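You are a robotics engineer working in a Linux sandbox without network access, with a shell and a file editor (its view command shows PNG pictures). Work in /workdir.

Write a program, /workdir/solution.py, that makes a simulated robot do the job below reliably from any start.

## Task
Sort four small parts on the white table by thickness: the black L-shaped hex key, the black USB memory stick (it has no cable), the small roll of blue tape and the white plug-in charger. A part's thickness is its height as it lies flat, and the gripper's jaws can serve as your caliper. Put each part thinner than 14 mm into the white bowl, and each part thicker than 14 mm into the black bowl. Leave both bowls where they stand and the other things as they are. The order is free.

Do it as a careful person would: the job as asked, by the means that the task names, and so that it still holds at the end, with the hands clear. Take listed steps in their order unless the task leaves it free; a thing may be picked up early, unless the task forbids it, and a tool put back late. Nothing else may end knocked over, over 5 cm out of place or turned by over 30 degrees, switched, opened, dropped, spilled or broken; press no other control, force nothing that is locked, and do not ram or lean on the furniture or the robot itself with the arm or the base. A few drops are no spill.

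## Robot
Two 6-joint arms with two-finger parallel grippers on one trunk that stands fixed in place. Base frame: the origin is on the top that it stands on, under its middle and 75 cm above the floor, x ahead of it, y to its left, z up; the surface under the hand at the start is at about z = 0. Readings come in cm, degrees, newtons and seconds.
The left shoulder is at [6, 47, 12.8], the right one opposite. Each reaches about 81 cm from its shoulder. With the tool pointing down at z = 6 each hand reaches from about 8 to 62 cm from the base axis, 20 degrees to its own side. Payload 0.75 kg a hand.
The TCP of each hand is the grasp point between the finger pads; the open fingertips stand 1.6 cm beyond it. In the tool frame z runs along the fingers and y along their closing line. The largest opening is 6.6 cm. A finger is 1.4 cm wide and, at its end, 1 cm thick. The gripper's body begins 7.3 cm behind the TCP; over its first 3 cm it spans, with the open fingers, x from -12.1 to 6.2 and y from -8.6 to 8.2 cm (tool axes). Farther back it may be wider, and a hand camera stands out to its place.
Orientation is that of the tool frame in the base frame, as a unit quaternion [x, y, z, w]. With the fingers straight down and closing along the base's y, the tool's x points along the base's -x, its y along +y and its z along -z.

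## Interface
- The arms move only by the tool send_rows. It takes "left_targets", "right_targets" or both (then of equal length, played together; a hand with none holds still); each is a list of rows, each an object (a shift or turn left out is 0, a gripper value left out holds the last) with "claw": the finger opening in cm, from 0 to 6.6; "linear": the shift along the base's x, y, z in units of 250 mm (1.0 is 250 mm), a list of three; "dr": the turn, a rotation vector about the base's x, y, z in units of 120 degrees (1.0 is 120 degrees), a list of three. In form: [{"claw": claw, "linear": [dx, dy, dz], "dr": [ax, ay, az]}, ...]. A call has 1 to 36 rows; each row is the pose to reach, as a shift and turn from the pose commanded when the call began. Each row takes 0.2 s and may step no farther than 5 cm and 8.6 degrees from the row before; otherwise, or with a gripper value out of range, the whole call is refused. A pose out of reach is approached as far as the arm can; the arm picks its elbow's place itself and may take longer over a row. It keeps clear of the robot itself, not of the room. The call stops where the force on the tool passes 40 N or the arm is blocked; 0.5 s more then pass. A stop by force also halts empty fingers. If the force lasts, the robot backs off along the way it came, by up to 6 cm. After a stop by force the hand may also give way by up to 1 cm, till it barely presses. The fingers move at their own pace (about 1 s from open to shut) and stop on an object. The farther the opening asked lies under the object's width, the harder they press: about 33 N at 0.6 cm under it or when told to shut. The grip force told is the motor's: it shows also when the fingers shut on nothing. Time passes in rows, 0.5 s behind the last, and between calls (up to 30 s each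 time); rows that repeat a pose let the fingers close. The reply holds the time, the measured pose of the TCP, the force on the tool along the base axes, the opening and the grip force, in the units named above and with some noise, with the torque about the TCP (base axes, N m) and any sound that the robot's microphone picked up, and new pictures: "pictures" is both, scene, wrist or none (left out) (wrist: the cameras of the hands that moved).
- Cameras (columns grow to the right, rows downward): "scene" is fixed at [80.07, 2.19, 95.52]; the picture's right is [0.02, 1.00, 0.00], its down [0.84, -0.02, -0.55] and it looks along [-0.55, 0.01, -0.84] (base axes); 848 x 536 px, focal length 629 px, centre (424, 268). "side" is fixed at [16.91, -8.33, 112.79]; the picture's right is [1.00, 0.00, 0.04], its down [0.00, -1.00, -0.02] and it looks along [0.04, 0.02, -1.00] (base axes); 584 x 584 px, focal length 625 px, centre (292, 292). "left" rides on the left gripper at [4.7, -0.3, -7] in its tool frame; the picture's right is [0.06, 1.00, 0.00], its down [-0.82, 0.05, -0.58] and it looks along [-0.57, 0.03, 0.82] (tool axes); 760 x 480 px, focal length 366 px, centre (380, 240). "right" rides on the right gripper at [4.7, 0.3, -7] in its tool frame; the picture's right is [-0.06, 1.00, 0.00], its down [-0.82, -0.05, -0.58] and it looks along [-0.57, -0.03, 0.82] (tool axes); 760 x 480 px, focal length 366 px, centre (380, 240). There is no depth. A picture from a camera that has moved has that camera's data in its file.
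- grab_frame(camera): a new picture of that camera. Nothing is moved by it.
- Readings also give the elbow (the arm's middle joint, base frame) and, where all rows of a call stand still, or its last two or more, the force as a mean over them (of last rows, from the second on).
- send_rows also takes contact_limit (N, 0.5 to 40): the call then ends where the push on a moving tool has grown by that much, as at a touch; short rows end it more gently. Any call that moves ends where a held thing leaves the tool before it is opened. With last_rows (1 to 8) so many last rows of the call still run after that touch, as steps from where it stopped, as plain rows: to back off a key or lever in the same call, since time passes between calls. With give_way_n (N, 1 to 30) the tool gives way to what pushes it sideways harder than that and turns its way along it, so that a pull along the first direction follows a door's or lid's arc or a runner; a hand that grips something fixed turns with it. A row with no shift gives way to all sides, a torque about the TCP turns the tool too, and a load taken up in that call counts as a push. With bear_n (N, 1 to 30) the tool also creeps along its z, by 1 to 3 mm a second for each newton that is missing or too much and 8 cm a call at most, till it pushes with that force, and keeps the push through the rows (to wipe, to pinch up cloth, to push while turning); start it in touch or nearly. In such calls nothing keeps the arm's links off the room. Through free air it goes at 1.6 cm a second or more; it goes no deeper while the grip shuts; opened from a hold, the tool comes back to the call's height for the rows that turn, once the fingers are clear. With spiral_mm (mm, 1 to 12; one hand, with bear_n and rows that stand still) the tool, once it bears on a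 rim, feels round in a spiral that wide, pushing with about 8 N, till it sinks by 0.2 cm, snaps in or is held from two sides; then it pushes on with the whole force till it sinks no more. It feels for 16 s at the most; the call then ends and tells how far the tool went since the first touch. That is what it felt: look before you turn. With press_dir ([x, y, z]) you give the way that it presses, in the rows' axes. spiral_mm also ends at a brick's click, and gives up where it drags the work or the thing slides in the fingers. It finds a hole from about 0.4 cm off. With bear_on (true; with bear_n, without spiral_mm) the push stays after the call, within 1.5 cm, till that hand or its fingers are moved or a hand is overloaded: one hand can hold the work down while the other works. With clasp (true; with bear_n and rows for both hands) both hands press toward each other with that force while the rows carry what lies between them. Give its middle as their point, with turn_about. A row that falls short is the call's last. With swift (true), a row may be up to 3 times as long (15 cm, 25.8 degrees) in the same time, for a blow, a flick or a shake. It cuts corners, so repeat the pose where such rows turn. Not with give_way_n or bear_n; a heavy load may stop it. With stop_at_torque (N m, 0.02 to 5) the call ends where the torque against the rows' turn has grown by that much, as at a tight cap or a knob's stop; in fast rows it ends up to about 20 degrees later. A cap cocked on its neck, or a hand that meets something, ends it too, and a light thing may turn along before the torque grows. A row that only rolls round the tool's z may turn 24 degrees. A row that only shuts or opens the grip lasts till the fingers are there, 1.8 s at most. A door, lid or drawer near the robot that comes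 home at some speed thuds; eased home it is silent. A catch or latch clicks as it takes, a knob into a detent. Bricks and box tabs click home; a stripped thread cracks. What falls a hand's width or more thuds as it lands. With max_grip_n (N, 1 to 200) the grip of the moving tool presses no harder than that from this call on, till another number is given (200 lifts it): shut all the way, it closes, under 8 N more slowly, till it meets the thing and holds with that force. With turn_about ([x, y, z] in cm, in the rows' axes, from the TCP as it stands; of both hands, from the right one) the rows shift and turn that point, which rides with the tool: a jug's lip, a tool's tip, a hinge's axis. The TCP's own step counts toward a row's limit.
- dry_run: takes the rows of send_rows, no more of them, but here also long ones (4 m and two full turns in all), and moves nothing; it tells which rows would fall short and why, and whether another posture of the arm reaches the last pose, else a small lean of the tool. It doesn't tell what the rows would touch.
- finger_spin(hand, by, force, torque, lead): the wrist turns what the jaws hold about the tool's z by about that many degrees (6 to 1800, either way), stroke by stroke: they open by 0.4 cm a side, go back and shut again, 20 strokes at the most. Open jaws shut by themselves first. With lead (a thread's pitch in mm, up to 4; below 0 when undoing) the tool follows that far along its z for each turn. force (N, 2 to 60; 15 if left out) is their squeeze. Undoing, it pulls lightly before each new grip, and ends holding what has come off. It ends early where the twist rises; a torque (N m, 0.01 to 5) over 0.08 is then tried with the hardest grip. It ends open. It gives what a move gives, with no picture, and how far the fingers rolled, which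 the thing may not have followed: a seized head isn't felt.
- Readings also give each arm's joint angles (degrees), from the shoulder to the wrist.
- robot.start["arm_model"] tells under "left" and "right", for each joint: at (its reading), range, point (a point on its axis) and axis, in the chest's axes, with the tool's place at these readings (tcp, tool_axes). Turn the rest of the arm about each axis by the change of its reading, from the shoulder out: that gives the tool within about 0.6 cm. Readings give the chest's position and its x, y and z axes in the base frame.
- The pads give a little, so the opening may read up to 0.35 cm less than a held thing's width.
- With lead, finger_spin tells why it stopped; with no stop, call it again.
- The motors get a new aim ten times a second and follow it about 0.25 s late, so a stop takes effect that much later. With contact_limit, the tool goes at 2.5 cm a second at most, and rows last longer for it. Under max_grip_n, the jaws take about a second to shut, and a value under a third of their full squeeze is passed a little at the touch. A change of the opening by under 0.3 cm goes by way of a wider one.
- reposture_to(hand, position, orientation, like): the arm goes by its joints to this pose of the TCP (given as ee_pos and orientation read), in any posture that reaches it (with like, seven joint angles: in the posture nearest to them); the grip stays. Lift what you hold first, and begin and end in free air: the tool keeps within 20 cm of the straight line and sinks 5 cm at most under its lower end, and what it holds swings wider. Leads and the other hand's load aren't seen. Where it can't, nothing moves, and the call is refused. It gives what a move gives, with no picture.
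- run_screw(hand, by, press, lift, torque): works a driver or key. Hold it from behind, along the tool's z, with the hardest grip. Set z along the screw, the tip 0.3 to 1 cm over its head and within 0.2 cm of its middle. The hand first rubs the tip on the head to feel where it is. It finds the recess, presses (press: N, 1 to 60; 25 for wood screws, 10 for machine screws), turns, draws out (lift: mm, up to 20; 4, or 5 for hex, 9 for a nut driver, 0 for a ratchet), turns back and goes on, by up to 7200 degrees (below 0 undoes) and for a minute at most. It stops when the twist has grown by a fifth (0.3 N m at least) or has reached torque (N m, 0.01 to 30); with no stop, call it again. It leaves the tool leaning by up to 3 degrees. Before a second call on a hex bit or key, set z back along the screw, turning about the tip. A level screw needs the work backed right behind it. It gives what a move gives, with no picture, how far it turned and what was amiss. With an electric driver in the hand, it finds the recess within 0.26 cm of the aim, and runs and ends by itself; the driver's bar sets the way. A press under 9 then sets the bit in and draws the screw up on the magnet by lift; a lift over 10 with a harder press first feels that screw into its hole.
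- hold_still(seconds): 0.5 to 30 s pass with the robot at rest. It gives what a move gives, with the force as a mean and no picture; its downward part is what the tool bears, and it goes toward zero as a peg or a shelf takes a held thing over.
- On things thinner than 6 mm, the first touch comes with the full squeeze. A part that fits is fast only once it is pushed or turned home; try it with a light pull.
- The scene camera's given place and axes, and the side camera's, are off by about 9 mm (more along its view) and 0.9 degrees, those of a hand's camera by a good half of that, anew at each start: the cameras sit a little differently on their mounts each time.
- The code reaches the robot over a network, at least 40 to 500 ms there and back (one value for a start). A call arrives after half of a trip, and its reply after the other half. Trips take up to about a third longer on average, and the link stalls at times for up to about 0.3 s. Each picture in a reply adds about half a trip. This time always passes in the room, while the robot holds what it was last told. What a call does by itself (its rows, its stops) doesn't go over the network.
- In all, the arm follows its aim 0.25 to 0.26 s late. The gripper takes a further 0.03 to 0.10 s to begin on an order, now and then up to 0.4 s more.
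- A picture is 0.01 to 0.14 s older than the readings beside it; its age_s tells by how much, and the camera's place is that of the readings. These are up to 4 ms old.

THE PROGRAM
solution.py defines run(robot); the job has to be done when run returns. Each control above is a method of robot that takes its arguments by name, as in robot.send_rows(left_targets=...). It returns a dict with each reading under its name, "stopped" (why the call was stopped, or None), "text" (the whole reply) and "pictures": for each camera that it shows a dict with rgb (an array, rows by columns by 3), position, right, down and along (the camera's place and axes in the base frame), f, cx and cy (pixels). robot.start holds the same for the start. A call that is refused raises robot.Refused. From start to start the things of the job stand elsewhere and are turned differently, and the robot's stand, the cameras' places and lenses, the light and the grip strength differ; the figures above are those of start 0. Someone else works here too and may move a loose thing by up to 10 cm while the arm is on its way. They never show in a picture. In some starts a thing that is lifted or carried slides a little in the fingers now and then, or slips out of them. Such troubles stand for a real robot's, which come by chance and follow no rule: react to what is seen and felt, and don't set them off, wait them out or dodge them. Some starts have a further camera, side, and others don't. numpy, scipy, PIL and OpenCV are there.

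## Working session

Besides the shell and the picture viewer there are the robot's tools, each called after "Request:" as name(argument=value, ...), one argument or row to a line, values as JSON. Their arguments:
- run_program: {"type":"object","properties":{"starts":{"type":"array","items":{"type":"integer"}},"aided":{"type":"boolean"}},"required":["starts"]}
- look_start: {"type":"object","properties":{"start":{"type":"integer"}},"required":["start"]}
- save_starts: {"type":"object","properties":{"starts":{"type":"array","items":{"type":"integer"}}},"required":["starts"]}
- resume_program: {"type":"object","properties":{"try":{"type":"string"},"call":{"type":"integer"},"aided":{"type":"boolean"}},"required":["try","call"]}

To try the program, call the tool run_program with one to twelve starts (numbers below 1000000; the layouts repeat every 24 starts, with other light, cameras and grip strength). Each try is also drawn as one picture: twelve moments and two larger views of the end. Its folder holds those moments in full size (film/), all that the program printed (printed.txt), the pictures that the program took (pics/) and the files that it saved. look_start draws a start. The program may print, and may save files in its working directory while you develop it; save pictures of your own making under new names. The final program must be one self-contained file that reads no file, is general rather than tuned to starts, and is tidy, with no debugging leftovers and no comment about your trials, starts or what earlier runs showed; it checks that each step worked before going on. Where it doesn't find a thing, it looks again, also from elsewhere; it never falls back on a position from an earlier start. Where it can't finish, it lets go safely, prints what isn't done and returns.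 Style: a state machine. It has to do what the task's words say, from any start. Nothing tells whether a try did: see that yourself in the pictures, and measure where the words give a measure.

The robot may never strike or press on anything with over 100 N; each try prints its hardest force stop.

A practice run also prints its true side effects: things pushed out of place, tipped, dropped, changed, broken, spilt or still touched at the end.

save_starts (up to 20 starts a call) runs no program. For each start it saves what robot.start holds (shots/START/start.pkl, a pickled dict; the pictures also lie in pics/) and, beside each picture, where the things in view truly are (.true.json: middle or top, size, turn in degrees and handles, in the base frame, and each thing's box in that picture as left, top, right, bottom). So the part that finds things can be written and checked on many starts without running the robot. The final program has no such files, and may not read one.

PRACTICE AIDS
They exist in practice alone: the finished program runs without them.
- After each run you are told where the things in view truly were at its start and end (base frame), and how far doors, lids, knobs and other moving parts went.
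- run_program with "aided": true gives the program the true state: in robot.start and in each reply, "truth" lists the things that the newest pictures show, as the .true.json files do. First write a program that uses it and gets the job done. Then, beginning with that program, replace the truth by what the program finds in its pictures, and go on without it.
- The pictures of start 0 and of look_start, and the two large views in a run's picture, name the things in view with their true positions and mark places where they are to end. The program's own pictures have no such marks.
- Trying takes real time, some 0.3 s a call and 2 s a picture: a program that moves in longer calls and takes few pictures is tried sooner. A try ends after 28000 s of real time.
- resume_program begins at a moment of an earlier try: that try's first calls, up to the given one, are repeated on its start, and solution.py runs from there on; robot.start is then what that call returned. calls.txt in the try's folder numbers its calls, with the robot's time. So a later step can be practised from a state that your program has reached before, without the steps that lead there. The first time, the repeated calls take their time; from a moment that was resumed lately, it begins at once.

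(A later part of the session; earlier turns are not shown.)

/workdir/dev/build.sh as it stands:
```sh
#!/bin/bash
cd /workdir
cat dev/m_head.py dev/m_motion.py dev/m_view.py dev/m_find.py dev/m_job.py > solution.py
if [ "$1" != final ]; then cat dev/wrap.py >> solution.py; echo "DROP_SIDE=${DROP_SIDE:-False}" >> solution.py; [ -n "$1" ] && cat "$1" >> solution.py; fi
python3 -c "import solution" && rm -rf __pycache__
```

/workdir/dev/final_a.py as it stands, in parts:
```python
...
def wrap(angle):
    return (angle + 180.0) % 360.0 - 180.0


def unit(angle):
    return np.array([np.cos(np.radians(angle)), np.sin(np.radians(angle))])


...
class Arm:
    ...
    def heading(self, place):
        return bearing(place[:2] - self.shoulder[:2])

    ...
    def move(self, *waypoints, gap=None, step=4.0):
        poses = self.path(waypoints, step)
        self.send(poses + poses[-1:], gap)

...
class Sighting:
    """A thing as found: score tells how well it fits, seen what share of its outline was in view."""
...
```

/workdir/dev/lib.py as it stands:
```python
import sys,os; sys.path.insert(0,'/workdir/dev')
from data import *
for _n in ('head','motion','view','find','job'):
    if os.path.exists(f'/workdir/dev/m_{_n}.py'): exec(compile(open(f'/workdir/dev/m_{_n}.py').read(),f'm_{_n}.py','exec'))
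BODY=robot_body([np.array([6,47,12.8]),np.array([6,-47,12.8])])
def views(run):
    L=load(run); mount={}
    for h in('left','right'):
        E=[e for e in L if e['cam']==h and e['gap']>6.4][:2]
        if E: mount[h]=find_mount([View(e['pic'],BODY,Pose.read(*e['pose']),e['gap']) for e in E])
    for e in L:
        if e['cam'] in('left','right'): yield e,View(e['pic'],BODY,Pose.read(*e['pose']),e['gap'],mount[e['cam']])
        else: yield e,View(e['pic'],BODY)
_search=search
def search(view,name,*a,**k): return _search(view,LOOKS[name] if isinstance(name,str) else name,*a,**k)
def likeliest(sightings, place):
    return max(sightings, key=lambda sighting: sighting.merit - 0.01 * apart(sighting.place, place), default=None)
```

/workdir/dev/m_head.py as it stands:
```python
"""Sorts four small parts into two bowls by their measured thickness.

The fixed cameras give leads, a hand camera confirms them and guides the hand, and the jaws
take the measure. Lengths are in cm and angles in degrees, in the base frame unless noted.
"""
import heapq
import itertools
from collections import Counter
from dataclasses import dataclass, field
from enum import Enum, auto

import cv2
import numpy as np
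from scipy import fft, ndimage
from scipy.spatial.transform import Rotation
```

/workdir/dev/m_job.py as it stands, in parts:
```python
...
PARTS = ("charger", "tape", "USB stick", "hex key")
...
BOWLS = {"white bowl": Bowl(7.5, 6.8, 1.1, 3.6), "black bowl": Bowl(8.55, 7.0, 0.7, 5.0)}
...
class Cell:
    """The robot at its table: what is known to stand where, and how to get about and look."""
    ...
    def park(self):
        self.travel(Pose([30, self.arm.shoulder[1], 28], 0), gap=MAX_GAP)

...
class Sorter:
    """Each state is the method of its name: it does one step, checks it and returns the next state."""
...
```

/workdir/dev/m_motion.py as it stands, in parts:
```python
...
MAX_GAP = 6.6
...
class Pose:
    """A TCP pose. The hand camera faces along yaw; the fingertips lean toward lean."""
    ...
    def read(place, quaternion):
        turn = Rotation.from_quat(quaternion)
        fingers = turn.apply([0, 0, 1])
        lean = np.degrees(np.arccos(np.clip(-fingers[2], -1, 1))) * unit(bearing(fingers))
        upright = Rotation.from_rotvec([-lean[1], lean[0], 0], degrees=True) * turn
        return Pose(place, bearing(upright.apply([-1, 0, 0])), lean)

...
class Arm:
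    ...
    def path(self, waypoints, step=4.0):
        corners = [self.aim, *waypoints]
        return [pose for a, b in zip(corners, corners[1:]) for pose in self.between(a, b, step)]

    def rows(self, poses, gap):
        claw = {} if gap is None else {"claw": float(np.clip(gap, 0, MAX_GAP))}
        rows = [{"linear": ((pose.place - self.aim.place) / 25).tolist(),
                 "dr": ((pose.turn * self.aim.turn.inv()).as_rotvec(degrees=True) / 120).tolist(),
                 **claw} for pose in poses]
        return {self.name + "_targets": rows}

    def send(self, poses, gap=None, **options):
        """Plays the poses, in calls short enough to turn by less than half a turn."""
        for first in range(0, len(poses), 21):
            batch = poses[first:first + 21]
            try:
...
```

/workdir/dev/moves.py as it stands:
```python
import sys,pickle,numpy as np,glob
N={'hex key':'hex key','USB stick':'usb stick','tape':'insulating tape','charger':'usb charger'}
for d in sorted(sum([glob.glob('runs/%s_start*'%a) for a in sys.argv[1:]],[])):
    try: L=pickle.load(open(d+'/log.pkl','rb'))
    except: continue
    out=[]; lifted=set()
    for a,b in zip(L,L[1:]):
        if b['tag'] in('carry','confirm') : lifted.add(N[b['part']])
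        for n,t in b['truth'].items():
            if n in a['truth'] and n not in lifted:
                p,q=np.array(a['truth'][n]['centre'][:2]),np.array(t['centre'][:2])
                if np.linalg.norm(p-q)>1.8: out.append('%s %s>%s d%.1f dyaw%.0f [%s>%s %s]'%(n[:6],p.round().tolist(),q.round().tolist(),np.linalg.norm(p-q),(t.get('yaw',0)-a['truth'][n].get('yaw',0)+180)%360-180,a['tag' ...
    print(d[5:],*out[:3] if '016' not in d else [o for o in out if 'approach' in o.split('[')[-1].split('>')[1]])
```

```bash
cd /workdir && cp dev/m_motion.py dev/old_motion6.py && python3 - <<'E'
p='dev/m_motion.py'; s=open(p).read()
a='''    def rows(self, poses, gap):
        claw = {} if gap is None else {"claw": float(np.clip(gap, 0, MAX_GAP))}
        rows = [{"linear": ((pose.place - self.aim.place) / 25).tolist(),
                 "dr": ((pose.turn * self.aim.turn.inv()).as_rotvec(degrees=True) / 120).tolist(),
                 **claw} for pose in poses]
        return {self.name + "_targets": rows}
'''
b='''    def rows(self, poses, gap):
        """The poses as rows; a turn that passes half a turn goes on the same way round."""
        claw = {} if gap is None else {"claw": float(np.clip(gap, 0, MAX_GAP))}
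        rows, turn = [], np.zeros(3)
        for pose in poses:
            before, turn = turn, (pose.turn * self.aim.turn.inv()).as_rotvec(degrees=True)
            if np.linalg.norm(turn - before) > 180:
                turn *= 1 - 360 / np.linalg.norm(turn)
            rows.append({"linear": ((pose.place - self.aim.place) / 25).tolist(), "dr": (turn / 120).tolist(), **claw})
        return {self.name + "_targets": rows}
'''
assert s.count(a)==1; open(p,'w').write(s.replace(a,b))
E
dev/build.sh && python3 - <<'E'
import sys; sys.dont_write_bytecode=True
sys.path.insert(0,'/workdir')
from solution import *
class R:
    start={'arm_model':{'right':{'point':[0,[6,-47,0]]}},'chest position':[0,0,12.8],'right_ee_pos':[4.3,-27.8,16],'right_orientation':Pose([0,0,0],228,np.array([-10.,20])).turn.as_quat()}
a=Arm(R,'right')
for goal in (Pose([32,-23,16],43),Pose([32,-23,16],43-150),Pose([30,-47,16],-155)):
    P=a.path([goal],12.0); rows=a.rows(P,None)['right_targets']; T=np.array([r['dr'] for r in rows])*120
    err=max((Rotation.from_rotvec(t,degrees=True)*a.aim.turn*p.turn.inv()).magnitude() for t,p in zip(T,P))
    print(len(P),T[-1].round(),'largest step',np.linalg.norm(np.diff(T,axis=0),axis=1).max().round(1),'pose error',round(err,9))
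E
```

```text
31 [ -15.   33. -181.] largest step 6.1 pose error 0.0
50 [ 171.  139. -241.] largest step 40.4 pose error 0.0
59 [223.  60. 233.] largest step 97.6 pose error 0.0
```

Request:
run_program(
  starts=[118,141,143,179,144,3],
  aided=true,
)

```text
start 118: the program ran to its end; ended at 424 s after 348 calls; force stops 0; side effects: none; picture: runs/042_start118/film.png
truly, at the start (base frame, cm): usb stick middle [8.8, -20.9, 0.5], turned 41.0 degrees; cereal bowl middle [35.0, -20.1, 3.4], turned 178.0 degrees; usb charger middle [19.5, 3.8, 1.2], turned -90.0 degrees; takeout bowl middle [42.5, 1.0, 3.5], turned 17.0 degrees; insulating tape middle [12.4, -4.9, 1.0], turned -134.0 degrees; hex key middle [15.9, -36.1, 0.3], turned 86.0 degrees; raisin bagel middle [41.0, 39.3, 1.9]; potato middle [29.9, 50.9, 2.6], turned 70.0 degrees; marker pen middle [28.0, -43.0, 0.9], turned 0.0 degrees; onion middle [49.0, -25.0, 3.9], turned 10.0 degrees; dinner plate middle [56.0, -45.0, 1.3], turned 0.0 degrees; chilli middle [40.9, 27.8, 0.9], turned 0.0 degrees; wide usb plug middle [24.6, 63.8, 0.3], turned -140.0 degrees; paper cup middle [63.0, -23.0, 5.6], turned 0.0 degrees; banana middle [44.5, 19.2, 1.6]; long usb cable middle [53.8, 72.0, 0.2]
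truly, at the end (base frame, cm): usb stick middle [35.2, -20.4, 1.3], turned 40.0 degrees; cereal bowl middle [35.0, -20.1, 3.4], turned 178.0 degrees; usb charger middle [42.1, -0.7, 3.5], turned -133.0 degrees; takeout bowl middle [42.9, 0.4, 3.5], turned 19.0 degrees; insulating tape middle [43.0, -0.4, 1.4], turned -142.0 degrees; hex key middle [36.2, -21.4, 3.0], turned 51.0 degrees; potato middle [29.9, 50.9, 2.6], turned 70.0 degrees; marker pen middle [28.0, -43.0, 0.9], turned 0.0 degrees; raisin bagel middle [41.0, 39.3, 1.9]; wide usb plug middle [24.6, 63.8, 0.3], turned -140.0 degrees; chilli middle [40.9, 27.8, 0.9], turned 0.0 degrees; dinner plate middle [56.0, -45.0, 1.3], turned 0.0 degrees; onion middle [49.0, -25.0, 3.9], turned 10.0 degrees; banana middle [44.5, 19.2, 1.6]; long usb cable middle [53.8, 72.0, 0.2]
feel_top: the charger has moved
straddle: doubtful reading of 6 mm for the charger
tape: 18 mm thick, for the black bowl
USB stick: 8 mm thick, for the white bowl
hex key: 5 mm thick, for the white bowl
carry: a move ended early: stopped in row 6 (right hand): the held thing left the tool; the commanded pose is now the measured one
charger: 23 mm thick, for the black bowl
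all four parts are sorted
cpu 37 pics 51

start 141: the program ran to its end; ended at 246 s after 229 calls; force stops 0; side effects: none; picture: runs/042_start141/film.png
truly, at the start (base frame, cm): usb stick middle [17.4, -20.7, 0.5], turned 53.0 degrees; cereal bowl middle [38.0, -32.2, 3.4], turned -83.0 degrees; usb charger middle [13.7, -0.4, 1.2], turned 85.0 degrees; takeout bowl middle [51.8, -5.1, 3.5], turned -143.0 degrees; insulating tape middle [9.0, -10.6, 1.0], turned 45.0 degrees; hex key middle [22.8, -35.7, 0.3], turned -179.0 degrees; potato middle [29.9, 45.9, 2.6], turned 70.0 degrees; raisin bagel middle [41.0, 34.3, 1.9]; marker pen middle [32.0, -53.6, 0.9], turned 0.0 degrees; wide usb plug middle [24.6, 58.8, 0.3], turned -140.0 degrees; chilli middle [40.9, 22.8, 0.9], turned 0.0 degrees; long usb cable middle [53.8, 67.0, 0.2]; onion middle [53.0, -35.6, 3.9], turned 10.0 degrees; cross screwdriver middle [31.0, 76.0, 1.5], turned 8.0 degrees; tape wad middle [64.5, 65.8, 0.4], turned -30.0 degrees; banana middle [44.5, 14.2, 1.6]
truly, at the end (base frame, cm): usb stick middle [38.1, -31.5, 1.3], turned 19.0 degrees; cereal bowl middle [38.0, -32.2, 3.4], turned -83.0 degrees; usb charger middle [51.7, -3.9, 1.6], turned 38.0 degrees; takeout bowl middle [51.6, -5.0, 3.5], turned -142.0 degrees; insulating tape middle [50.8, -4.6, 3.8], turned 1.0 degrees; hex key middle [39.0, -32.6, 2.7], turned -158.0 degrees; potato middle [29.9, 45.9, 2.6], turned 70.0 degrees; marker pen middle [32.0, -53.6, 0.9], turned 0.0 degrees; wide usb plug middle [24.6, 58.8, 0.3], turned -140.0 degrees; raisin bagel middle [41.0, 34.3, 1.9]; onion middle [53.0, -35.6, 3.9], turned 10.0 degrees; chilli middle [40.9, 22.8, 0.9], turned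 0.0 degrees; cross screwdriver middle [31.0, 76.0, 1.5], turned 8.0 degrees; dinner plate middle [60.0, -55.6, 1.3], turned 0.0 degrees; long usb cable middle [53.8, 67.0, 0.2]; banana middle [44.5, 14.2, 1.6]
approach: the charger is no longer in sight
charger: 23 mm thick, for the black bowl
tape: 18 mm thick, for the black bowl
USB stick: 9 mm thick, for the white bowl
hex key: 4 mm thick, for the white bowl
all four parts are sorted
cpu 24 pics 39

start 143: the program ran to its end; ended at 296 s after 215 calls; force stops 0; side effects: none; picture: runs/042_start143/film.png
truly, at the start (base frame, cm): usb stick middle [13.7, -13.7, 0.5], turned 139.0 degrees; cereal bowl middle [33.2, -24.9, 3.4], turned 7.0 degrees; usb charger middle [11.1, 1.0, 1.2], turned -154.0 degrees; takeout bowl middle [46.8, 2.7, 3.5], turned -171.0 degrees; insulating tape middle [24.1, -5.3, 1.0], turned 119.0 degrees; hex key middle [18.6, -31.9, 0.3], turned 122.0 degrees; raisin bagel middle [41.0, 44.3, 1.9]; marker pen middle [32.0, -41.0, 0.9], turned 0.0 degrees; potato middle [29.9, 55.9, 2.6], turned 70.0 degrees; chilli middle [40.9, 32.8, 0.9], turned 0.0 degrees; banana middle [44.5, 24.2, 1.6]; onion middle [53.0, -23.0, 3.9], turned 10.0 degrees; dinner plate middle [60.0, -43.0, 1.3], turned 0.0 degrees; paper cup middle [67.0, -21.0, 5.6], turned 0.0 degrees; long usb cable middle [53.8, 77.0, 0.2]
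truly, at the end (base frame, cm): usb stick middle [33.5, -24.5, 1.3], turned 38.0 degrees; cereal bowl middle [33.2, -24.9, 3.4], turned 7.0 degrees; usb charger middle [46.3, 3.3, 1.6], turned 129.0 degrees; takeout bowl middle [46.8, 2.7, 3.5], turned -171.0 degrees; insulating tape middle [46.4, 2.5, 3.8], turned 103.0 degrees; hex key middle [34.3, -25.4, 2.9], turned 50.0 degrees; potato middle [29.9, 55.9, 2.6], turned 70.0 degrees; marker pen middle [32.0, -41.0, 0.9], turned 0.0 degrees; raisin bagel middle [41.0, 44.3, 1.9]; chilli middle [40.9, 32.8, 0.9], turned 0.0 degrees; wide usb plug middle [24.6, 68.8, 0.3], turned -140.0 degrees; banana middle [44.5, 24.2, 1.6]; dinner plate middle [60.0, -43.0, 1.3], turned 0.0 degrees; onion middle [53.0, -23.0, 3.9], turned 10.0 degrees
charger: 24 mm thick, for the black bowl
tape: 19 mm thick, for the black bowl
USB stick: 8 mm thick, for the white bowl
hex key: 5 mm thick, for the white bowl
all four parts are sorted
cpu 23 pics 35

start 179: the program ran to its end; ended at 279 s after 220 calls; force stops 0; side effects: none; picture: runs/042_start179/film.png
truly, at the start (base frame, cm): usb stick middle [12.4, -9.3, 0.5], turned -11.0 degrees; cereal bowl middle [40.8, -14.0, 3.4], turned 0.0 degrees; usb charger middle [22.7, 16.7, 1.2], turned 133.0 degrees; takeout bowl middle [53.9, 10.5, 3.5], turned 178.0 degrees; insulating tape middle [14.0, 0.2, 1.0], turned -4.0 degrees; hex key middle [16.6, -18.2, 0.3], turned -1.0 degrees; banana middle [44.5, 24.2, 1.6]; onion middle [55.8, -20.0, 3.9], turned 10.0 degrees; chilli middle [40.9, 32.8, 0.9], turned 0.0 degrees; marker pen middle [34.8, -38.0, 0.9], turned 0.0 degrees; raisin bagel middle [41.0, 44.3, 1.9]; paper cup middle [69.8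, -18.0, 5.6], turned 0.0 degrees
truly, at the end (base frame, cm): usb stick middle [41.1, -14.2, 1.3], turned 38.0 degrees; cereal bowl middle [40.8, -14.0, 3.4], turned 0.0 degrees; usb charger middle [51.7, 10.5, 1.6], turned 144.0 degrees; takeout bowl middle [53.4, 10.3, 3.5], turned 178.0 degrees; insulating tape middle [53.4, 9.7, 3.8], turned 31.0 degrees; hex key middle [40.4, -14.0, 2.6], turned 32.0 degrees; potato middle [29.9, 55.9, 2.6], turned 70.0 degrees; marker pen middle [34.8, -38.0, 0.9], turned 0.0 degrees; raisin bagel middle [41.0, 44.3, 1.9]; chilli middle [40.9, 32.8, 0.9], turned 0.0 degrees; wide usb plug middle [24.6, 68.8, 0.3], turned -140.0 degrees; banana middle [44.5, 24.2, 1.6]; dinner plate middle [62.8, -40.0, 1.3], turned 0.0 degrees; onion middle [55.8, -20.0, 3.9], turned 10.0 degrees
charger: 24 mm thick, for the black bowl
tape: 19 mm thick, for the black bowl
USB stick: 9 mm thick, for the white bowl
hex key: 5 mm thick, for the white bowl
all four parts are sorted
cpu 22 pics 35

start 144: the program ran to its end; ended at 315 s after 225 calls; force stops 0; side effects: none; picture: runs/042_start144/film.png
truly, at the start (base frame, cm): usb stick middle [12.7, -24.9, 0.5], turned -52.0 degrees; cereal bowl middle [32.3, -24.8, 3.4], turned -9.0 degrees; usb charger middle [22.4, -5.9, 1.2], turned -150.0 degrees; takeout bowl middle [46.2, -4.1, 3.5], turned 100.0 degrees; insulating tape middle [5.9, -12.7, 1.0], turned -40.0 degrees; hex key middle [17.6, -36.8, 0.3], turned -45.0 degrees; potato middle [29.9, 45.9, 2.6], turned 70.0 degrees; wide usb plug middle [24.6, 58.8, 0.3], turned -140.0 degrees; raisin bagel middle [41.0, 34.3, 1.9]; onion middle [46.7, -30.0, 3.9], turned 10.0 degrees; marker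 pen middle [25.7, -48.0, 0.9], turned 0.0 degrees; chilli middle [40.9, 22.8, 0.9], turned 0.0 degrees; cross screwdriver middle [31.0, 76.0, 1.5], turned 8.0 degrees; paper cup middle [60.7, -28.0, 5.6], turned 0.0 degrees; long usb cable middle [53.8, 67.0, 0.2]
truly, at the end (base frame, cm): usb stick middle [31.8, -24.9, 1.3], turned -134.0 degrees; cereal bowl middle [32.3, -24.8, 3.4], turned -9.0 degrees; usb charger middle [45.8, -4.0, 1.6], turned -116.0 degrees; takeout bowl middle [46.2, -4.1, 3.5], turned 100.0 degrees; insulating tape middle [45.4, -4.1, 3.8], turned -66.0 degrees; hex key middle [32.2, -23.9, 2.6], turned -43.0 degrees; potato middle [29.9, 45.9, 2.6], turned 70.0 degrees; marker pen middle [25.7, -48.0, 0.9], turned 0.0 degrees; wide usb plug middle [24.6, 58.8, 0.3], turned -140.0 degrees; raisin bagel middle [41.0, 34.3, 1.9]; onion middle [46.7, -30.0, 3.9], turned 10.0 degrees; dinner plate middle [53.7, -50.0, 1.3], turned 0.0 degrees; chilli middle [40.9, 22.8, 0.9], turned 0.0 degrees; cross screwdriver middle [31.0, 76.0, 1.5], turned 8.0 degrees; long usb cable middle [53.8, 67.0, 0.2]; paper cup middle [60.7, -28.0, 5.6], turned 0.0 degrees
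charger: 24 mm thick, for the black bowl
tape: 19 mm thick, for the black bowl
USB stick: 8 mm thick, for the white bowl
hex key: 4 mm thick, for the white bowl
all four parts are sorted
cpu 29 pics 35

start 3: the program ran to its end; ended at 330 s after 287 calls; force stops 0; side effects: none; picture: runs/042_start3/film.png
truly, at the start (base frame, cm): usb stick middle [12.4, -19.0, 0.5], turned 71.0 degrees; cereal bowl middle [34.2, -29.0, 3.4], turned 59.0 degrees; usb charger middle [13.3, 5.2, 1.2], turned 19.0 degrees; takeout bowl middle [43.0, 7.8, 3.5], turned 14.0 degrees; insulating tape middle [24.2, 0.1, 1.0], turned -118.0 degrees; hex key middle [13.6, -27.7, 0.3], turned -150.0 degrees; raisin bagel middle [41.0, 44.3, 1.9]; potato middle [29.9, 55.9, 2.6], turned 70.0 degrees; marker pen middle [32.0, -41.6, 0.9], turned 0.0 degrees; chilli middle [40.9, 32.8, 0.9], turned 0.0 degrees; banana middle [44.5, 24.2, 1.6]; onion middle [53.0, -23.6, 3.9], turned 10.0 degrees; wide usb plug middle [24.6, 68.8, 0.3], turned -140.0 degrees; long usb cable middle [53.8, 77.0, 0.2]; dinner plate middle [60.0, -43.6, 1.3], turned 0.0 degrees
truly, at the end (base frame, cm): usb stick middle [34.7, -28.8, 1.3], turned 31.0 degrees; cereal bowl middle [34.2, -29.0, 3.4], turned 59.0 degrees; usb charger middle [43.8, 8.0, 1.6], turned -49.0 degrees; takeout bowl middle [43.0, 7.8, 3.5], turned 14.0 degrees; insulating tape middle [43.6, 8.2, 3.8], turned -89.0 degrees; hex key middle [35.3, -30.1, 2.9], turned -140.0 degrees; marker pen middle [32.0, -41.6, 0.9], turned 0.0 degrees; potato middle [29.9, 55.9, 2.6], turned 70.0 degrees; raisin bagel middle [41.0, 44.3, 1.9]; chilli middle [40.9, 32.8, 0.9], turned 0.0 degrees; wide usb plug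 middle [24.6, 68.8, 0.3], turned -140.0 degrees; banana middle [44.5, 24.2, 1.6]; dinner plate middle [60.0, -43.6, 1.3], turned 0.0 degrees; onion middle [53.0, -23.6, 3.9], turned 10.0 degrees
charger: 24 mm thick, for the black bowl
tape: 18 mm thick, for the black bowl
USB stick: 9 mm thick, for the white bowl
hex key: 5 mm thick, for the white bowl
seize: the hex key slipped out
recover: a move ended early: stopped in row 1 (right hand): the held thing left the tool; the commanded pose is now the measured one
seize: the hex key slipped out
recover: a move ended early: stopped in row 2 (right hand): the held thing left the tool; the commanded pose is now the measured one
all four parts are sorted
cpu 30 pics 43
```

```bash
cd /workdir && grep -c "#dry" runs/042_*/trace.txt; grep -h "#dry" runs/042_*/trace.txt | cut -c1-170 | sort | uniq -c | sort -rn | head; sed -n '/FIND charger/,/FIND tape/p' runs/042_start118/trace.txt | cut -c1-170 | head -150; grep -n SOUND runs/042_*/trace.txt; python3 dev/moves.py 042
```

```text
runs/042_start118/trace.txt:0
runs/042_start141/trace.txt:0
runs/042_start143/trace.txt:0
runs/042_start144/trace.txt:0
runs/042_start179/trace.txt:0
runs/042_start3/trace.txt:0
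FIND charger #14 t22
      #16 t25 l [18.0, 8.82, 14.97] g6.59 F[7.0, -17.0, 3.0] 
    p6 wrist charger: [L0 1.00 s1.00 e[-0.2, -1.5]] [L0 0.39 s0.95 e[-3.8, -6.4]]
    p6 wrist black bowl: [L0 0.77 s0.27 e[0.6, -3.8]] [L0 0.42 s0.27 e[-5.7, 1.7]]
APPROACH charger #17 t25
      #19 t27 l [19.13, 5.95, 10.93] g6.59 F[-5.0, 12.0, -0.0] 
    p7 track white: [1.00 s1.00 d[0.0, 0.2]]
      #21 t29 l [19.37, 3.08, 6.99] g5.81 F[2.0, -4.0, 7.0] 
    p8 track white: [1.00 s1.00 d[0.0, 0.1]]
    grasp left pt[0.0, 0.0] roll-21 tilt(0, 0) gap5.8 cost0.2
FEEL_TOP charger #22 t29
      #23 t32 l [19.36, 3.14, 6.79] g0.01 F[1.0, -2.0, 4.0] 
      #24 t33 l [19.25, 3.4, 6.13] g0.01 F[2.0, -6.0, 5.0] 
      #25 t34 l [19.28, 3.28, 5.54] g0.01 F[2.0, -4.0, 6.0] 
      #26 t35 l [19.29, 3.27, 4.73] g0.01 F[1.0, -4.0, 6.0] 
      #27 t36 l [19.27, 3.32, 4.54] g0.01 F[1.0, -5.0, 5.0] 
      #28 t37 l [19.3, 3.34, 4.25] g0.01 F[0.0, -5.0, 10.0] 
      #29 t38 l [19.31, 3.3, 4.24] g0.01 F[2.0, -7.0, 16.0] 
      #30 t39 l [19.31, 3.24, 4.24] g0.01 F[2.0, -10.0, 19.0] 
      #31 t40 l [19.31, 3.25, 4.24] g0.01 F[1.0, -9.0, 17.0] 
      #32 t41 l [19.31, 3.25, 4.24] g0.01 F[1.0, -6.0, 13.0] 
      #33 t42 l [19.32, 3.25, 4.25] g0.01 F[0.0, -5.0, 9.0] 
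      #34 t43 l [19.32, 3.26, 4.25] g0.01 F[0.0, -1.0, 5.0] 
      #35 t44 l [19.3, 3.31, 4.25] g0.01 F[2.0, -8.0, 5.0] 
      #36 t46 l [19.16, 3.9, 8.34] g0.01 F[0.0, 2.0, -9.0] 
      #37 t48 l [19.33, 3.28, 6.9] g5.83 F[2.0, -4.0, 6.0] 
    p9 track white: [0.29 s1.00 d[-0.9, -0.8]]
    p9 wrist charger: [L0 0.97 s1.00 e[-0.7, -1.3]] [L0 0.43 s1.00 e[-1.5, -2.9]]
    p9 wrist white bowl: 
    p9 wrist black bowl: 
  SETBACK the charger has moved
RECOVER charger #38 t48
      #39 t50 l [19.28, 3.35, 6.83] g5.83 F[2.0, -4.0, 7.0] 
      #40 t52 l [19.35, 3.4, 14.07] g5.83 F[-0.0, 3.0, -9.0] 
CHOOSE charger #40 t52
FIND charger #40 t52
      #42 t53 l [16.52, -0.21, 15.98] g6.60 F[-4.0, 22.0, -8.0] 
    p10 wrist charger: [L0 1.00 s1.00 e[-0.2, -1.5]] [L0 0.49 s1.00 e[-10.8, 0.3]]
    p10 wrist white bowl: [L0 0.75 s0.56 e[0.1, -4.7]] [L1 0.62 s0.56 e[0.2, -5.1]]
    p10 wrist black bowl: 
APPROACH charger #43 t53
      #44 t59 l [30.54, 46.83, 27.89] g6.60 F[13.0, -1.0, 7.0] 
      #46 t64 r [17.87, -7.08, 11.22] g6.58 F[1.0, 2.0, 6.0] 
    p11 track white: [0.90 s1.00 d[0.6, 1.2]]
    p11 wrist charger: [L0 0.90 s1.00 e[0.4, -0.3]] [L0 0.45 s0.79 e[-9.5, -2.2]]
      #48 t67 r [18.42, -3.6, 6.83] g5.79 F[0.0, 2.0, 5.0] 
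    p12 track white: [0.97 s1.00 d[0.0, 0.2]]
    grasp right pt[0.0, 0.0] roll19 tilt(0, 0) gap5.8 cost2.8
FEEL_TOP charger #49 t67
      #50 t69 r [18.33, -3.68, 6.54] g0.02 F[2.0, 5.0, 4.0] 
      #51 t70 r [18.36, -3.58, 5.82] g0.02 F[-4.0, -10.0, 2.0] 
      #52 t71 r [18.39, -3.4, 5.08] g0.02 F[-4.0, -13.0, 1.0] 
      #53 t72 r [18.44, -3.21, 4.71] g0.02 F[-2.0, -14.0, 2.0] 
      #54 t73 r [18.47, -3.07, 4.59] g0.02 F[-1.0, -6.0, 3.0] 
      #55 t74 r [18.54, -2.91, 4.42] g0.02 F[1.0, 2.0, 4.0] 
      #56 t75 r [18.45, -3.13, 3.96] g0.02 F[1.0, 5.0, 4.0] 
      #57 t76 r [18.47, -3.07, 3.88] g0.02 F[1.0, 3.0, 8.0] 
      #58 t78 r [18.48, -3.06, 3.87] g0.02 F[2.0, 8.0, 14.0] 
      #59 t79 r [18.48, -3.06, 3.87] g0.02 F[1.0, 5.0, 9.0] 
      #60 t80 r [18.48, -3.06, 3.88] g0.02 F[-1.0, 0.0, 6.0] 
      #61 t81 r [18.48, -3.06, 3.88] g0.02 F[-0.0, -2.0, 3.0] 
      #62 t82 r [18.45, -3.2, 3.88] g0.02 F[-1.0, -2.0, 2.0] 
      #63 t83 r [18.39, -3.31, 3.87] g0.02 F[-2.0, -5.0, -1.0] 
      #64 t85 r [18.28, -3.7, 8.54] g0.02 F[-0.0, -0.0, -9.0] 
      #65 t86 r [18.44, -3.35, 6.82] g5.81 F[0.0, 2.0, 6.0] 
    p13 track white: [0.96 s1.00 d[-0.0, -0.3]]
STRADDLE charger #66 t86
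      #67 t88 r [18.45, -3.35, 6.12] g5.81 F[1.0, 3.0, 5.0] 
      #68 t89 r [18.45, -3.37, 5.46] g5.81 F[0.0, 2.0, 5.0] 
      #69 t90 r [18.43, -3.5, 4.77] g5.81 F[-0.0, 3.0, 5.0] 
      #70 t91 r [18.44, -3.45, 4.05] g5.81 F[1.0, 3.0, 6.0] 
      #71 t92 r [18.38, -3.63, 3.28] g5.81 F[1.0, 2.0, 5.0] 
      #72 t93 r [18.42, -3.48, 3.26] g5.83 F[-1.0, -3.0, 15.0] 
      #73 t94 r [18.42, -3.48, 3.25] g5.83 F[1.0, -2.0, 13.0] 
      #74 t95 r [18.42, -3.48, 3.26] g5.83 F[-2.0, -6.0, 9.0] 
      #75 t96 r [18.41, -3.48, 3.26] g5.80 F[-1.0, -4.0, 7.0] 
      #76 t97 r [18.41, -3.51, 3.26] g5.80 F[-3.0, -4.0, -0.0] 
  SETBACK doubtful reading of 6 mm for the charger
RECOVER charger #76 t97
      #77 t98 r [18.42, -3.52, 3.26] g5.80 F[0.0, -4.0, 8.0] 
      #78 t101 r [18.36, -3.59, 14.29] g5.80 F[-0.0, 0.0, -8.0] 
CHOOSE charger #78 t101
FIND charger #78 t101
      #80 t102 r [17.32, -7.44, 15.15] g6.60 F[6.0, 16.0, 2.0] 
    p14 wrist charger: [L0 0.97 s1.00 e[0.4, -0.4]] [L0 0.40 s0.88 e[-1.2, -6.0]]
    p14 wrist white bowl: [L0 0.47 s0.31 e[-5.2, 3.6]] [L1 0.45 s0.21 e[-6.8, 0.7]]
    p14 wrist black bowl: 
APPROACH charger #81 t102
      #83 t105 r [17.4, -5.98, 11.25] g6.60 F[-0.0, -1.0, 3.0] 
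    p15 track white: [0.99 s1.00 d[-0.1, -0.0]]
      #85 t107 r [18.17, -3.84, 6.85] g2.26 F[0.0, 3.0, 5.0] 
    p16 track white: [0.99 s0.79 d[-0.0, 0.1]]
    grasp right pt[0.0, 0.0] roll-11 tilt(0, 0) gap2.3 cost0.1
DRAG charger #86 t107
      #87 t109 r [18.19, -3.87, 6.68] g0.00 F[1.0, 2.0, 5.0] 
      #88 t110 r [18.25, -3.7, 6.16] g0.00 F[-0.0, -2.0, 4.0] 
      #89 t111 r [18.3, -3.49, 5.27] g0.00 F[-2.0, -3.0, 4.0] 
      #90 t112 r [18.4, -3.51, 4.71] g0.00 F[1.0, 4.0, 5.0] 
      #91 t113 r [18.42, -3.5, 4.45] g0.00 F[-0.0, 2.0, 6.0] 
      #92 t114 r [18.41, -3.45, 4.07] g0.00 F[2.0, 3.0, 5.0] 
      #93 t115 r [18.42, -3.48, 3.87] g0.00 F[2.0, 4.0, 9.0] 
      #94 t116 r [18.44, -3.42, 3.86] g0.00 F[1.0, 4.0, 14.0] 
      #95 t117 r [18.44, -3.42, 3.86] g0.00 F[3.0, 8.0, 12.0] 
      #96 t118 r [18.44, -3.42, 3.87] g0.00 F[2.0, 6.0, 9.0] 
      #97 t120 r [18.44, -3.42, 3.87] g0.00 F[1.0, 0.0, 5.0] 
      #98 t120 r [18.39, -3.59, 3.86] g0.00 F[-0.0, -3.0, 1.0] 
      #99 t125 r [23.08, 0.73, 3.84] g0.00 F[-7.0, -14.0, 9.0] 
      #100 t127 r [23.11, 0.61, 14.33] g0.00 F[-1.0, -1.0, -8.0] 
CHOOSE charger #100 t127
FIND tape #100 t127
FIND charger #288 t349
      #290 t352 r [21.94, -3.52, 15.65] g6.58 F[-6.0, -17.0, -5.0] 
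    p42 wrist charger: [L0 0.97 s1.00 e[0.4, -0.4]] [L0 0.36 s1.00 e[16.7, 11.6]]
    p42 wrist white bowl: 
    p42 wrist black bowl: 
APPROACH charger #291 t352
      #293 t355 r [23.03, -2.16, 10.68] g6.58 F[-0.0, 3.0, 5.0] 
    p43 track white: [1.00 s1.00 d[0.0, 0.0]]
      #295 t358 r [23.07, 0.23, 6.28] g5.77 F[1.0, 3.0, 5.0] 
    p44 track white: [0.93 s1.00 d[-0.0, 0.2]]
    grasp right pt[0.0, 0.0] roll22 tilt(0, 0) gap5.8 cost0.2
FEEL_TOP charger #296 t358
      #297 t360 r [23.02, 0.16, 6.0] g0.04 F[2.0, 5.0, 4.0] 
      #298 t361 r [23.03, 0.34, 5.4] g0.04 F[-1.0, -5.0, 4.0] 
      #299 t362 r [23.06, 0.49, 4.67] g0.04 F[-2.0, -6.0, 3.0] 
      #300 t363 r [23.1, 0.54, 4.45] g0.04 F[-1.0, -6.0, 2.0] 
      #301 t364 r [22.98, 0.66, 4.19] g0.04 F[-2.0, -5.0, 3.0] 
      #302 t365 r [23.01, 0.74, 3.98] g0.04 F[1.0, 1.0, 4.0] 
      #303 t366 r [23.01, 0.81, 3.85] g0.04 F[-0.0, -2.0, 8.0] 
      #304 t367 r [23.02, 0.84, 3.84] g0.04 F[-1.0, -2.0, 11.0] 
      #305 t368 r [23.02, 0.84, 3.84] g0.04 F[0.0, -1.0, 12.0] 
      #306 t370 r [23.02, 0.83, 3.84] g0.04 F[3.0, 3.0, 13.0] 
      #307 t371 r [23.02, 0.83, 3.84] g0.04 F[3.0, 9.0, 11.0] 
      #308 t372 r [23.02, 0.83, 3.85] g0.04 F[2.0, 6.0, 8.0] 
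      #309 t373 r [22.99, 0.76, 3.85] g0.04 F[-2.0, -6.0, 4.0] 
      #310 t374 r [22.97, 0.68, 3.85] g0.04 F[-2.0, -7.0, 4.0] 
      #311 t376 r [22.96, 0.15, 7.72] g0.04 F[-1.0, 1.0, -8.0] 
      #312 t377 r [23.0, 0.28, 5.51] g5.78 F[3.0, 8.0, 4.0] 
    p45 track white: [0.95 s1.00 d[-0.1, -0.2]]
STRADDLE charger #313 t377
      #314 t379 r [22.97, 0.38, 5.23] g5.78 F[2.0, 4.0, 5.0] 
      #315 t380 r [22.86, 0.5, 4.85] g5.78 F[2.0, 2.0, 6.0] 
      #316 t381 r [22.83, 0.42, 4.12] g5.78 F[0.0, 4.0, 4.0] 
      #317 t382 r [22.84, 0.43, 3.43] g5.78 F[1.0, 2.0, 6.0] 
      #318 t383 r [22.93, 0.35, 2.73] g5.78 F[0.0, 3.0, 5.0] 
      #319 t384 r [22.93, 0.28, 2.33] g5.78 F[1.0, 2.0, 5.0] 
      #320 t385 r [22.94, 0.3, 2.13] g5.78 F[1.0, 3.0, 6.0] 
      #321 t386 r [22.96, 0.3, 1.81] g5.78 F[0.0, 1.0, 5.0] 
      #322 t387 r [22.99, 0.34, 1.61] g5.78 F[-0.0, 2.0, 4.0] 
      #323 t388 r [23.01, 0.33, 1.53] g5.72 F[1.0, 5.0, 13.0] 
042_start118 usb ch [20.0, 4.0]>[18.0, -4.0] d7.7 dyaw0 [approach>feel_top cha] usb ch [18.0, -4.0]>[23.0, 0.0] d6.1 dyaw0 [approach>find tap]
042_start141 usb ch [14.0, -0.0]>[18.0, -7.0] d7.5 dyaw4 [approach>approach cha] usb ch [18.0, -7.0]>[19.0, -8.0] d1.9 dyaw0 [approach>find cha]
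042_start143
042_start144
042_start179
042_start3 usb ch [13.0, 5.0]>[9.0, 8.0] d5.1 dyaw-5 [approach>approach cha] hex ke [14.0, -29.0]>[16.0, -32.0] d3.6 dyaw2 [approach>find hex]
```

```bash
cd /workdir && cat dev/x_dry3.py dev/show.py; sed -n 1,20p dev/mont2.py
```

```text
def run(robot):
    c=Cell(robot); c.arm=a=c.arms[0]; c.park()
    out=[]
    for gap in (6.6,2.8):
      a.set_gap(gap)
      for b in (0,45,90,110):
        for z in (1.5,5,9.5,16,29):
          for rel in (0,45,90,180,-90,-45):
            for lean in (0,-24):
                if lean and z>10: continue
                def P(r,z=z): return Pose(np.r_[r*unit(b),z],b+rel,lean*unit(b))
                if abs(a.roll(P(12)))>150: continue
                rs=np.arange(19.5,1.9,-0.7)
                pre=a.path([P(22,max(z,16)),P(21)],step=12.0)
                pre=pre[::-1][::len(pre)//9+1][::-1]
                poses=pre+[P(r) for r in rs]
                try: t=robot.dry_run(**a.rows(poses,gap))['text']
                except robot.Refused as e: t='REF '+str(e)
                out.append((b,z,rel,lean,gap,len(pre),t))
    _pk.dump(out,open('dry.pkl','wb'))
from lib import *
L=load(sys.argv[1]); ims=[]
for i in map(int,sys.argv[2].split(',')):
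    e=L[i]; im=e['pic']['rgb'][...,::-1].copy()
    if e['cam'] in('left','right'):
        v=View(e['pic'],BODY,Pose.read(*e['pose']),e['gap'],e['mount'])
        for n,o,sc in e['found']:
            P=v.project(o)
            for q in P: cv2.circle(im,tuple(np.round(np.clip(q,-99,999)).astype(int).tolist()),2,(0,0,255),-1)
    cv2.putText(im,'%d %s %s '%(i,e['tag'],e['part'])+' '.join('%.2f'%f[2] for f in e['found']),(5,22),0,.8,(0,200,0),2); ims.append(im)
n=min(3,len(ims)); grid(ims,n,{1:1,2:.8,3:.6}[n])
import pickle,cv2,numpy as np,sys
ims=[]
for s in range(12):
    st=pickle.load(open(f'shots/{s}/start.pkl','rb'))
    p=st['pictures']['side']
    im=p['rgb'][:,:,::-1].copy()
    im=cv2.resize(im,(480,480),interpolation=cv2.INTER_AREA)
    cv2.putText(im,str(s),(10,30),0,1,(0,0,255),2)
    ims.append(im)
cv2.imwrite(f'dev/m0.jpg',np.vstack([np.hstack(ims[i:i+4]) for i in (0,4,8)]),[1,92])
for s in range(40):
    st=pickle.load(open(f'shots/{s}/start.pkl','rb'))
    p=st['pictures']['side']
    print(s,p['position'],p['along'],p['f'],p['rgb'].shape, st['pictures']['scene']['rgb'].shape,st['chest position'], st['arm_model']['right']['point'][0])
```

```bash
cd /workdir && cat > dev/x_turn.py <<'E'

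def run(robot):
    c=Cell(robot); c.arm=a=c.arms[1]; c.park()
    def old(poses):
        return {a.name+"_targets":[{"linear":((p.place-a.aim.place)/25).tolist(),"dr":((p.turn*a.aim.turn.inv()).as_rotvec(degrees=True)/120).tolist()} for p in poses]}
    def at(x,y,roll,lean=0):
        yaw=a.heading(np.array([x,y]))+roll
        return Pose([x,y,20],yaw,lean*unit(yaw))
    for start,goals in ((at(6,-25,133,20),[at(32,-23,0),at(32,-23,-45),at(32,-23,-90),at(32,-23,-135)]),(at(30,-25,-140),[at(30,-25,60),at(25,-15,140),at(10,-22,140,-12)])):
        a.move(start)
        for g in goals:
            P=a.path([g],12.0); P=P[::-(len(P)//26+1)][::-1]
            new=a.rows(P,None)
            print('turn %.0f'%(120*np.linalg.norm(new[a.name+'_targets'][-1]['dr'])))
            for tag,rows in(('old',old(P)),('new',new)):
                try: t=robot.dry_run(**rows)['text']
                except robot.Refused as e: t='REF '+str(e)
                print('   ',tag,t[:130].replace('\n',' '))
        a.move(goals[1]); print('moved; off by',np.round(a.pose.place-goals[1].place,1),round(wrap(a.pose.yaw-goals[1].yaw)))
    c.park()
E
dev/build.sh dev/x_turn.py
```

```text
(no output)
```

Request:
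run_program(
  starts=[118],
  aided=true,
)

```text
start 118: the program ran to its end; ended at 42 s after 24 calls; force stops 0; side effects: none; picture: runs/043_start118/film.png
truly, at the start (base frame, cm): usb stick middle [8.8, -20.9, 0.5], turned 41.0 degrees; cereal bowl middle [35.0, -20.1, 3.4], turned 178.0 degrees; usb charger middle [19.5, 3.8, 1.2], turned -90.0 degrees; takeout bowl middle [42.5, 1.0, 3.5], turned 17.0 degrees; insulating tape middle [12.4, -4.9, 1.0], turned -134.0 degrees; hex key middle [15.9, -36.1, 0.3], turned 86.0 degrees; raisin bagel middle [41.0, 39.3, 1.9]; potato middle [29.9, 50.9, 2.6], turned 70.0 degrees; marker pen middle [28.0, -43.0, 0.9], turned 0.0 degrees; onion middle [49.0, -25.0, 3.9], turned 10.0 degrees; dinner plate middle [56.0, -45.0, 1.3], turned 0.0 degrees; chilli middle [40.9, 27.8, 0.9], turned 0.0 degrees; wide usb plug middle [24.6, 63.8, 0.3], turned -140.0 degrees; paper cup middle [63.0, -23.0, 5.6], turned 0.0 degrees; banana middle [44.5, 19.2, 1.6]; long usb cable middle [53.8, 72.0, 0.2]
truly, at the end (base frame, cm): usb stick middle [8.8, -20.9, 0.5], turned 41.0 degrees; cereal bowl middle [35.0, -20.1, 3.4], turned 178.0 degrees; usb charger middle [19.5, 3.8, 1.2], turned -90.0 degrees; takeout bowl middle [42.5, 1.0, 3.5], turned 17.0 degrees; insulating tape middle [12.4, -4.9, 1.0], turned -134.0 degrees; hex key middle [15.9, -36.1, 0.3], turned 86.0 degrees; raisin bagel middle [41.0, 39.3, 1.9]; potato middle [29.9, 50.9, 2.6], turned 70.0 degrees; marker pen middle [28.0, -43.0, 0.9], turned 0.0 degrees; chilli middle [40.9, 27.8, 0.9], turned 0.0 degrees; wide usb plug middle [24.6, 63.8, 0.3], turned -140.0 degrees; banana middle [44.5, 19.2, 1.6]; dinner plate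 middle [56.0, -45.0, 1.3], turned 0.0 degrees; long usb cable middle [53.8, 72.0, 0.2]; onion middle [49.0, -25.0, 3.9], turned 10.0 degrees
turn 180
    old right hand would fall short: row 15 (row 15: joint 6 at its end (1 is at the shoulder); short by 1.2 cm and 183.0 degrees; another
    new every row is in reach
turn 225
    old right hand would fall short: row 15, 16, 17, 18 (row 15: joint 6 at its end (1 is at the shoulder); short by 1.0 cm and 170.0 degr
    new every row is in reach
turn 269
    old right hand would fall short: row 15, 16, 17, 18, 19, 20, 21 (row 15: joint 6 at its end (1 is at the shoulder); short by 0.7 cm an
    new every row is in reach
turn 311
    old right hand would fall short: row 14, 15, 16, 17, 18, 19, 20, 21, 22, 23, 24 (row 14: joint 6 at its end (1 is at the shoulder); sh
    new every row is in reach
moved; off by [-0.4 -0.1  0.1] 0
turn 200
    old right hand would fall short: row 23, 24, 25 (row 23: joint 6 at its end (1 is at the shoulder); short by 0.2 cm and 140.0 degrees;
    new every row is in reach
turn 297
    old right hand would fall short: row 13, 14, 15, 16, 17, 18, 19, 20 (row 13: joint 6 at its end (1 is at the shoulder); short by 0.4 c
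    new every row is in reach
turn 317
    old right hand would fall short: row 14, 15, 16, 17, 18, 19, 20, 21, 22, 23 (row 14: joint 6 at its end (1 is at the shoulder); short 
    new every row is in reach
moved; off by [-0.1 -0.3  0.1] 0
```

```bash
cd /workdir && for f in runs/04[12]_*/trace.txt; do grep -v "^      #" $f | awk -v f=$f '/^APPROACH/{a=$0; getline; if ($0 ~ /wrist (white|black) bowl/) print f": "a" ||"$0}' | cut -c1-200; done
cat > dev/x_doubt.py <<'E'

_find=Sorter.find
def _shifted_find(self):
    if self.attempts[self.part]==0:
        k=PARTS.index(self.part)
        for j,n in enumerate(BOWLS):
            b=self.cell.known[n]; self.cell.known[n]=Sighting(b.look,b.place+(3+1.5*((k+j)%4))*unit(100*k+170*j),0)
    return _find(self)
Sorter.find=_shifted_find
_settle=Cell.settle_doubts
def _s(self,bowl):
    if self.doubted: print('  doubted',self.doubted)
    _settle(self,bowl)
Cell.settle_doubts=_s
E
dev/build.sh dev/x_doubt.py
```

```text
runs/041_start1023/trace.txt: APPROACH USB stick #132 t191 ||    p21 wrist white bowl: [L1 0.94 s0.73 e[-0.9, 0.9]] [L0 0.93 s0.76 e[-0.4, 1.0]]
runs/041_start152/trace.txt: APPROACH hex key #179 t211 ||    p28 wrist white bowl: [L1 0.88 s0.79 e[0.1, 0.9]] [L1 0.82 s0.81 e[-0.6, 0.8]]
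```

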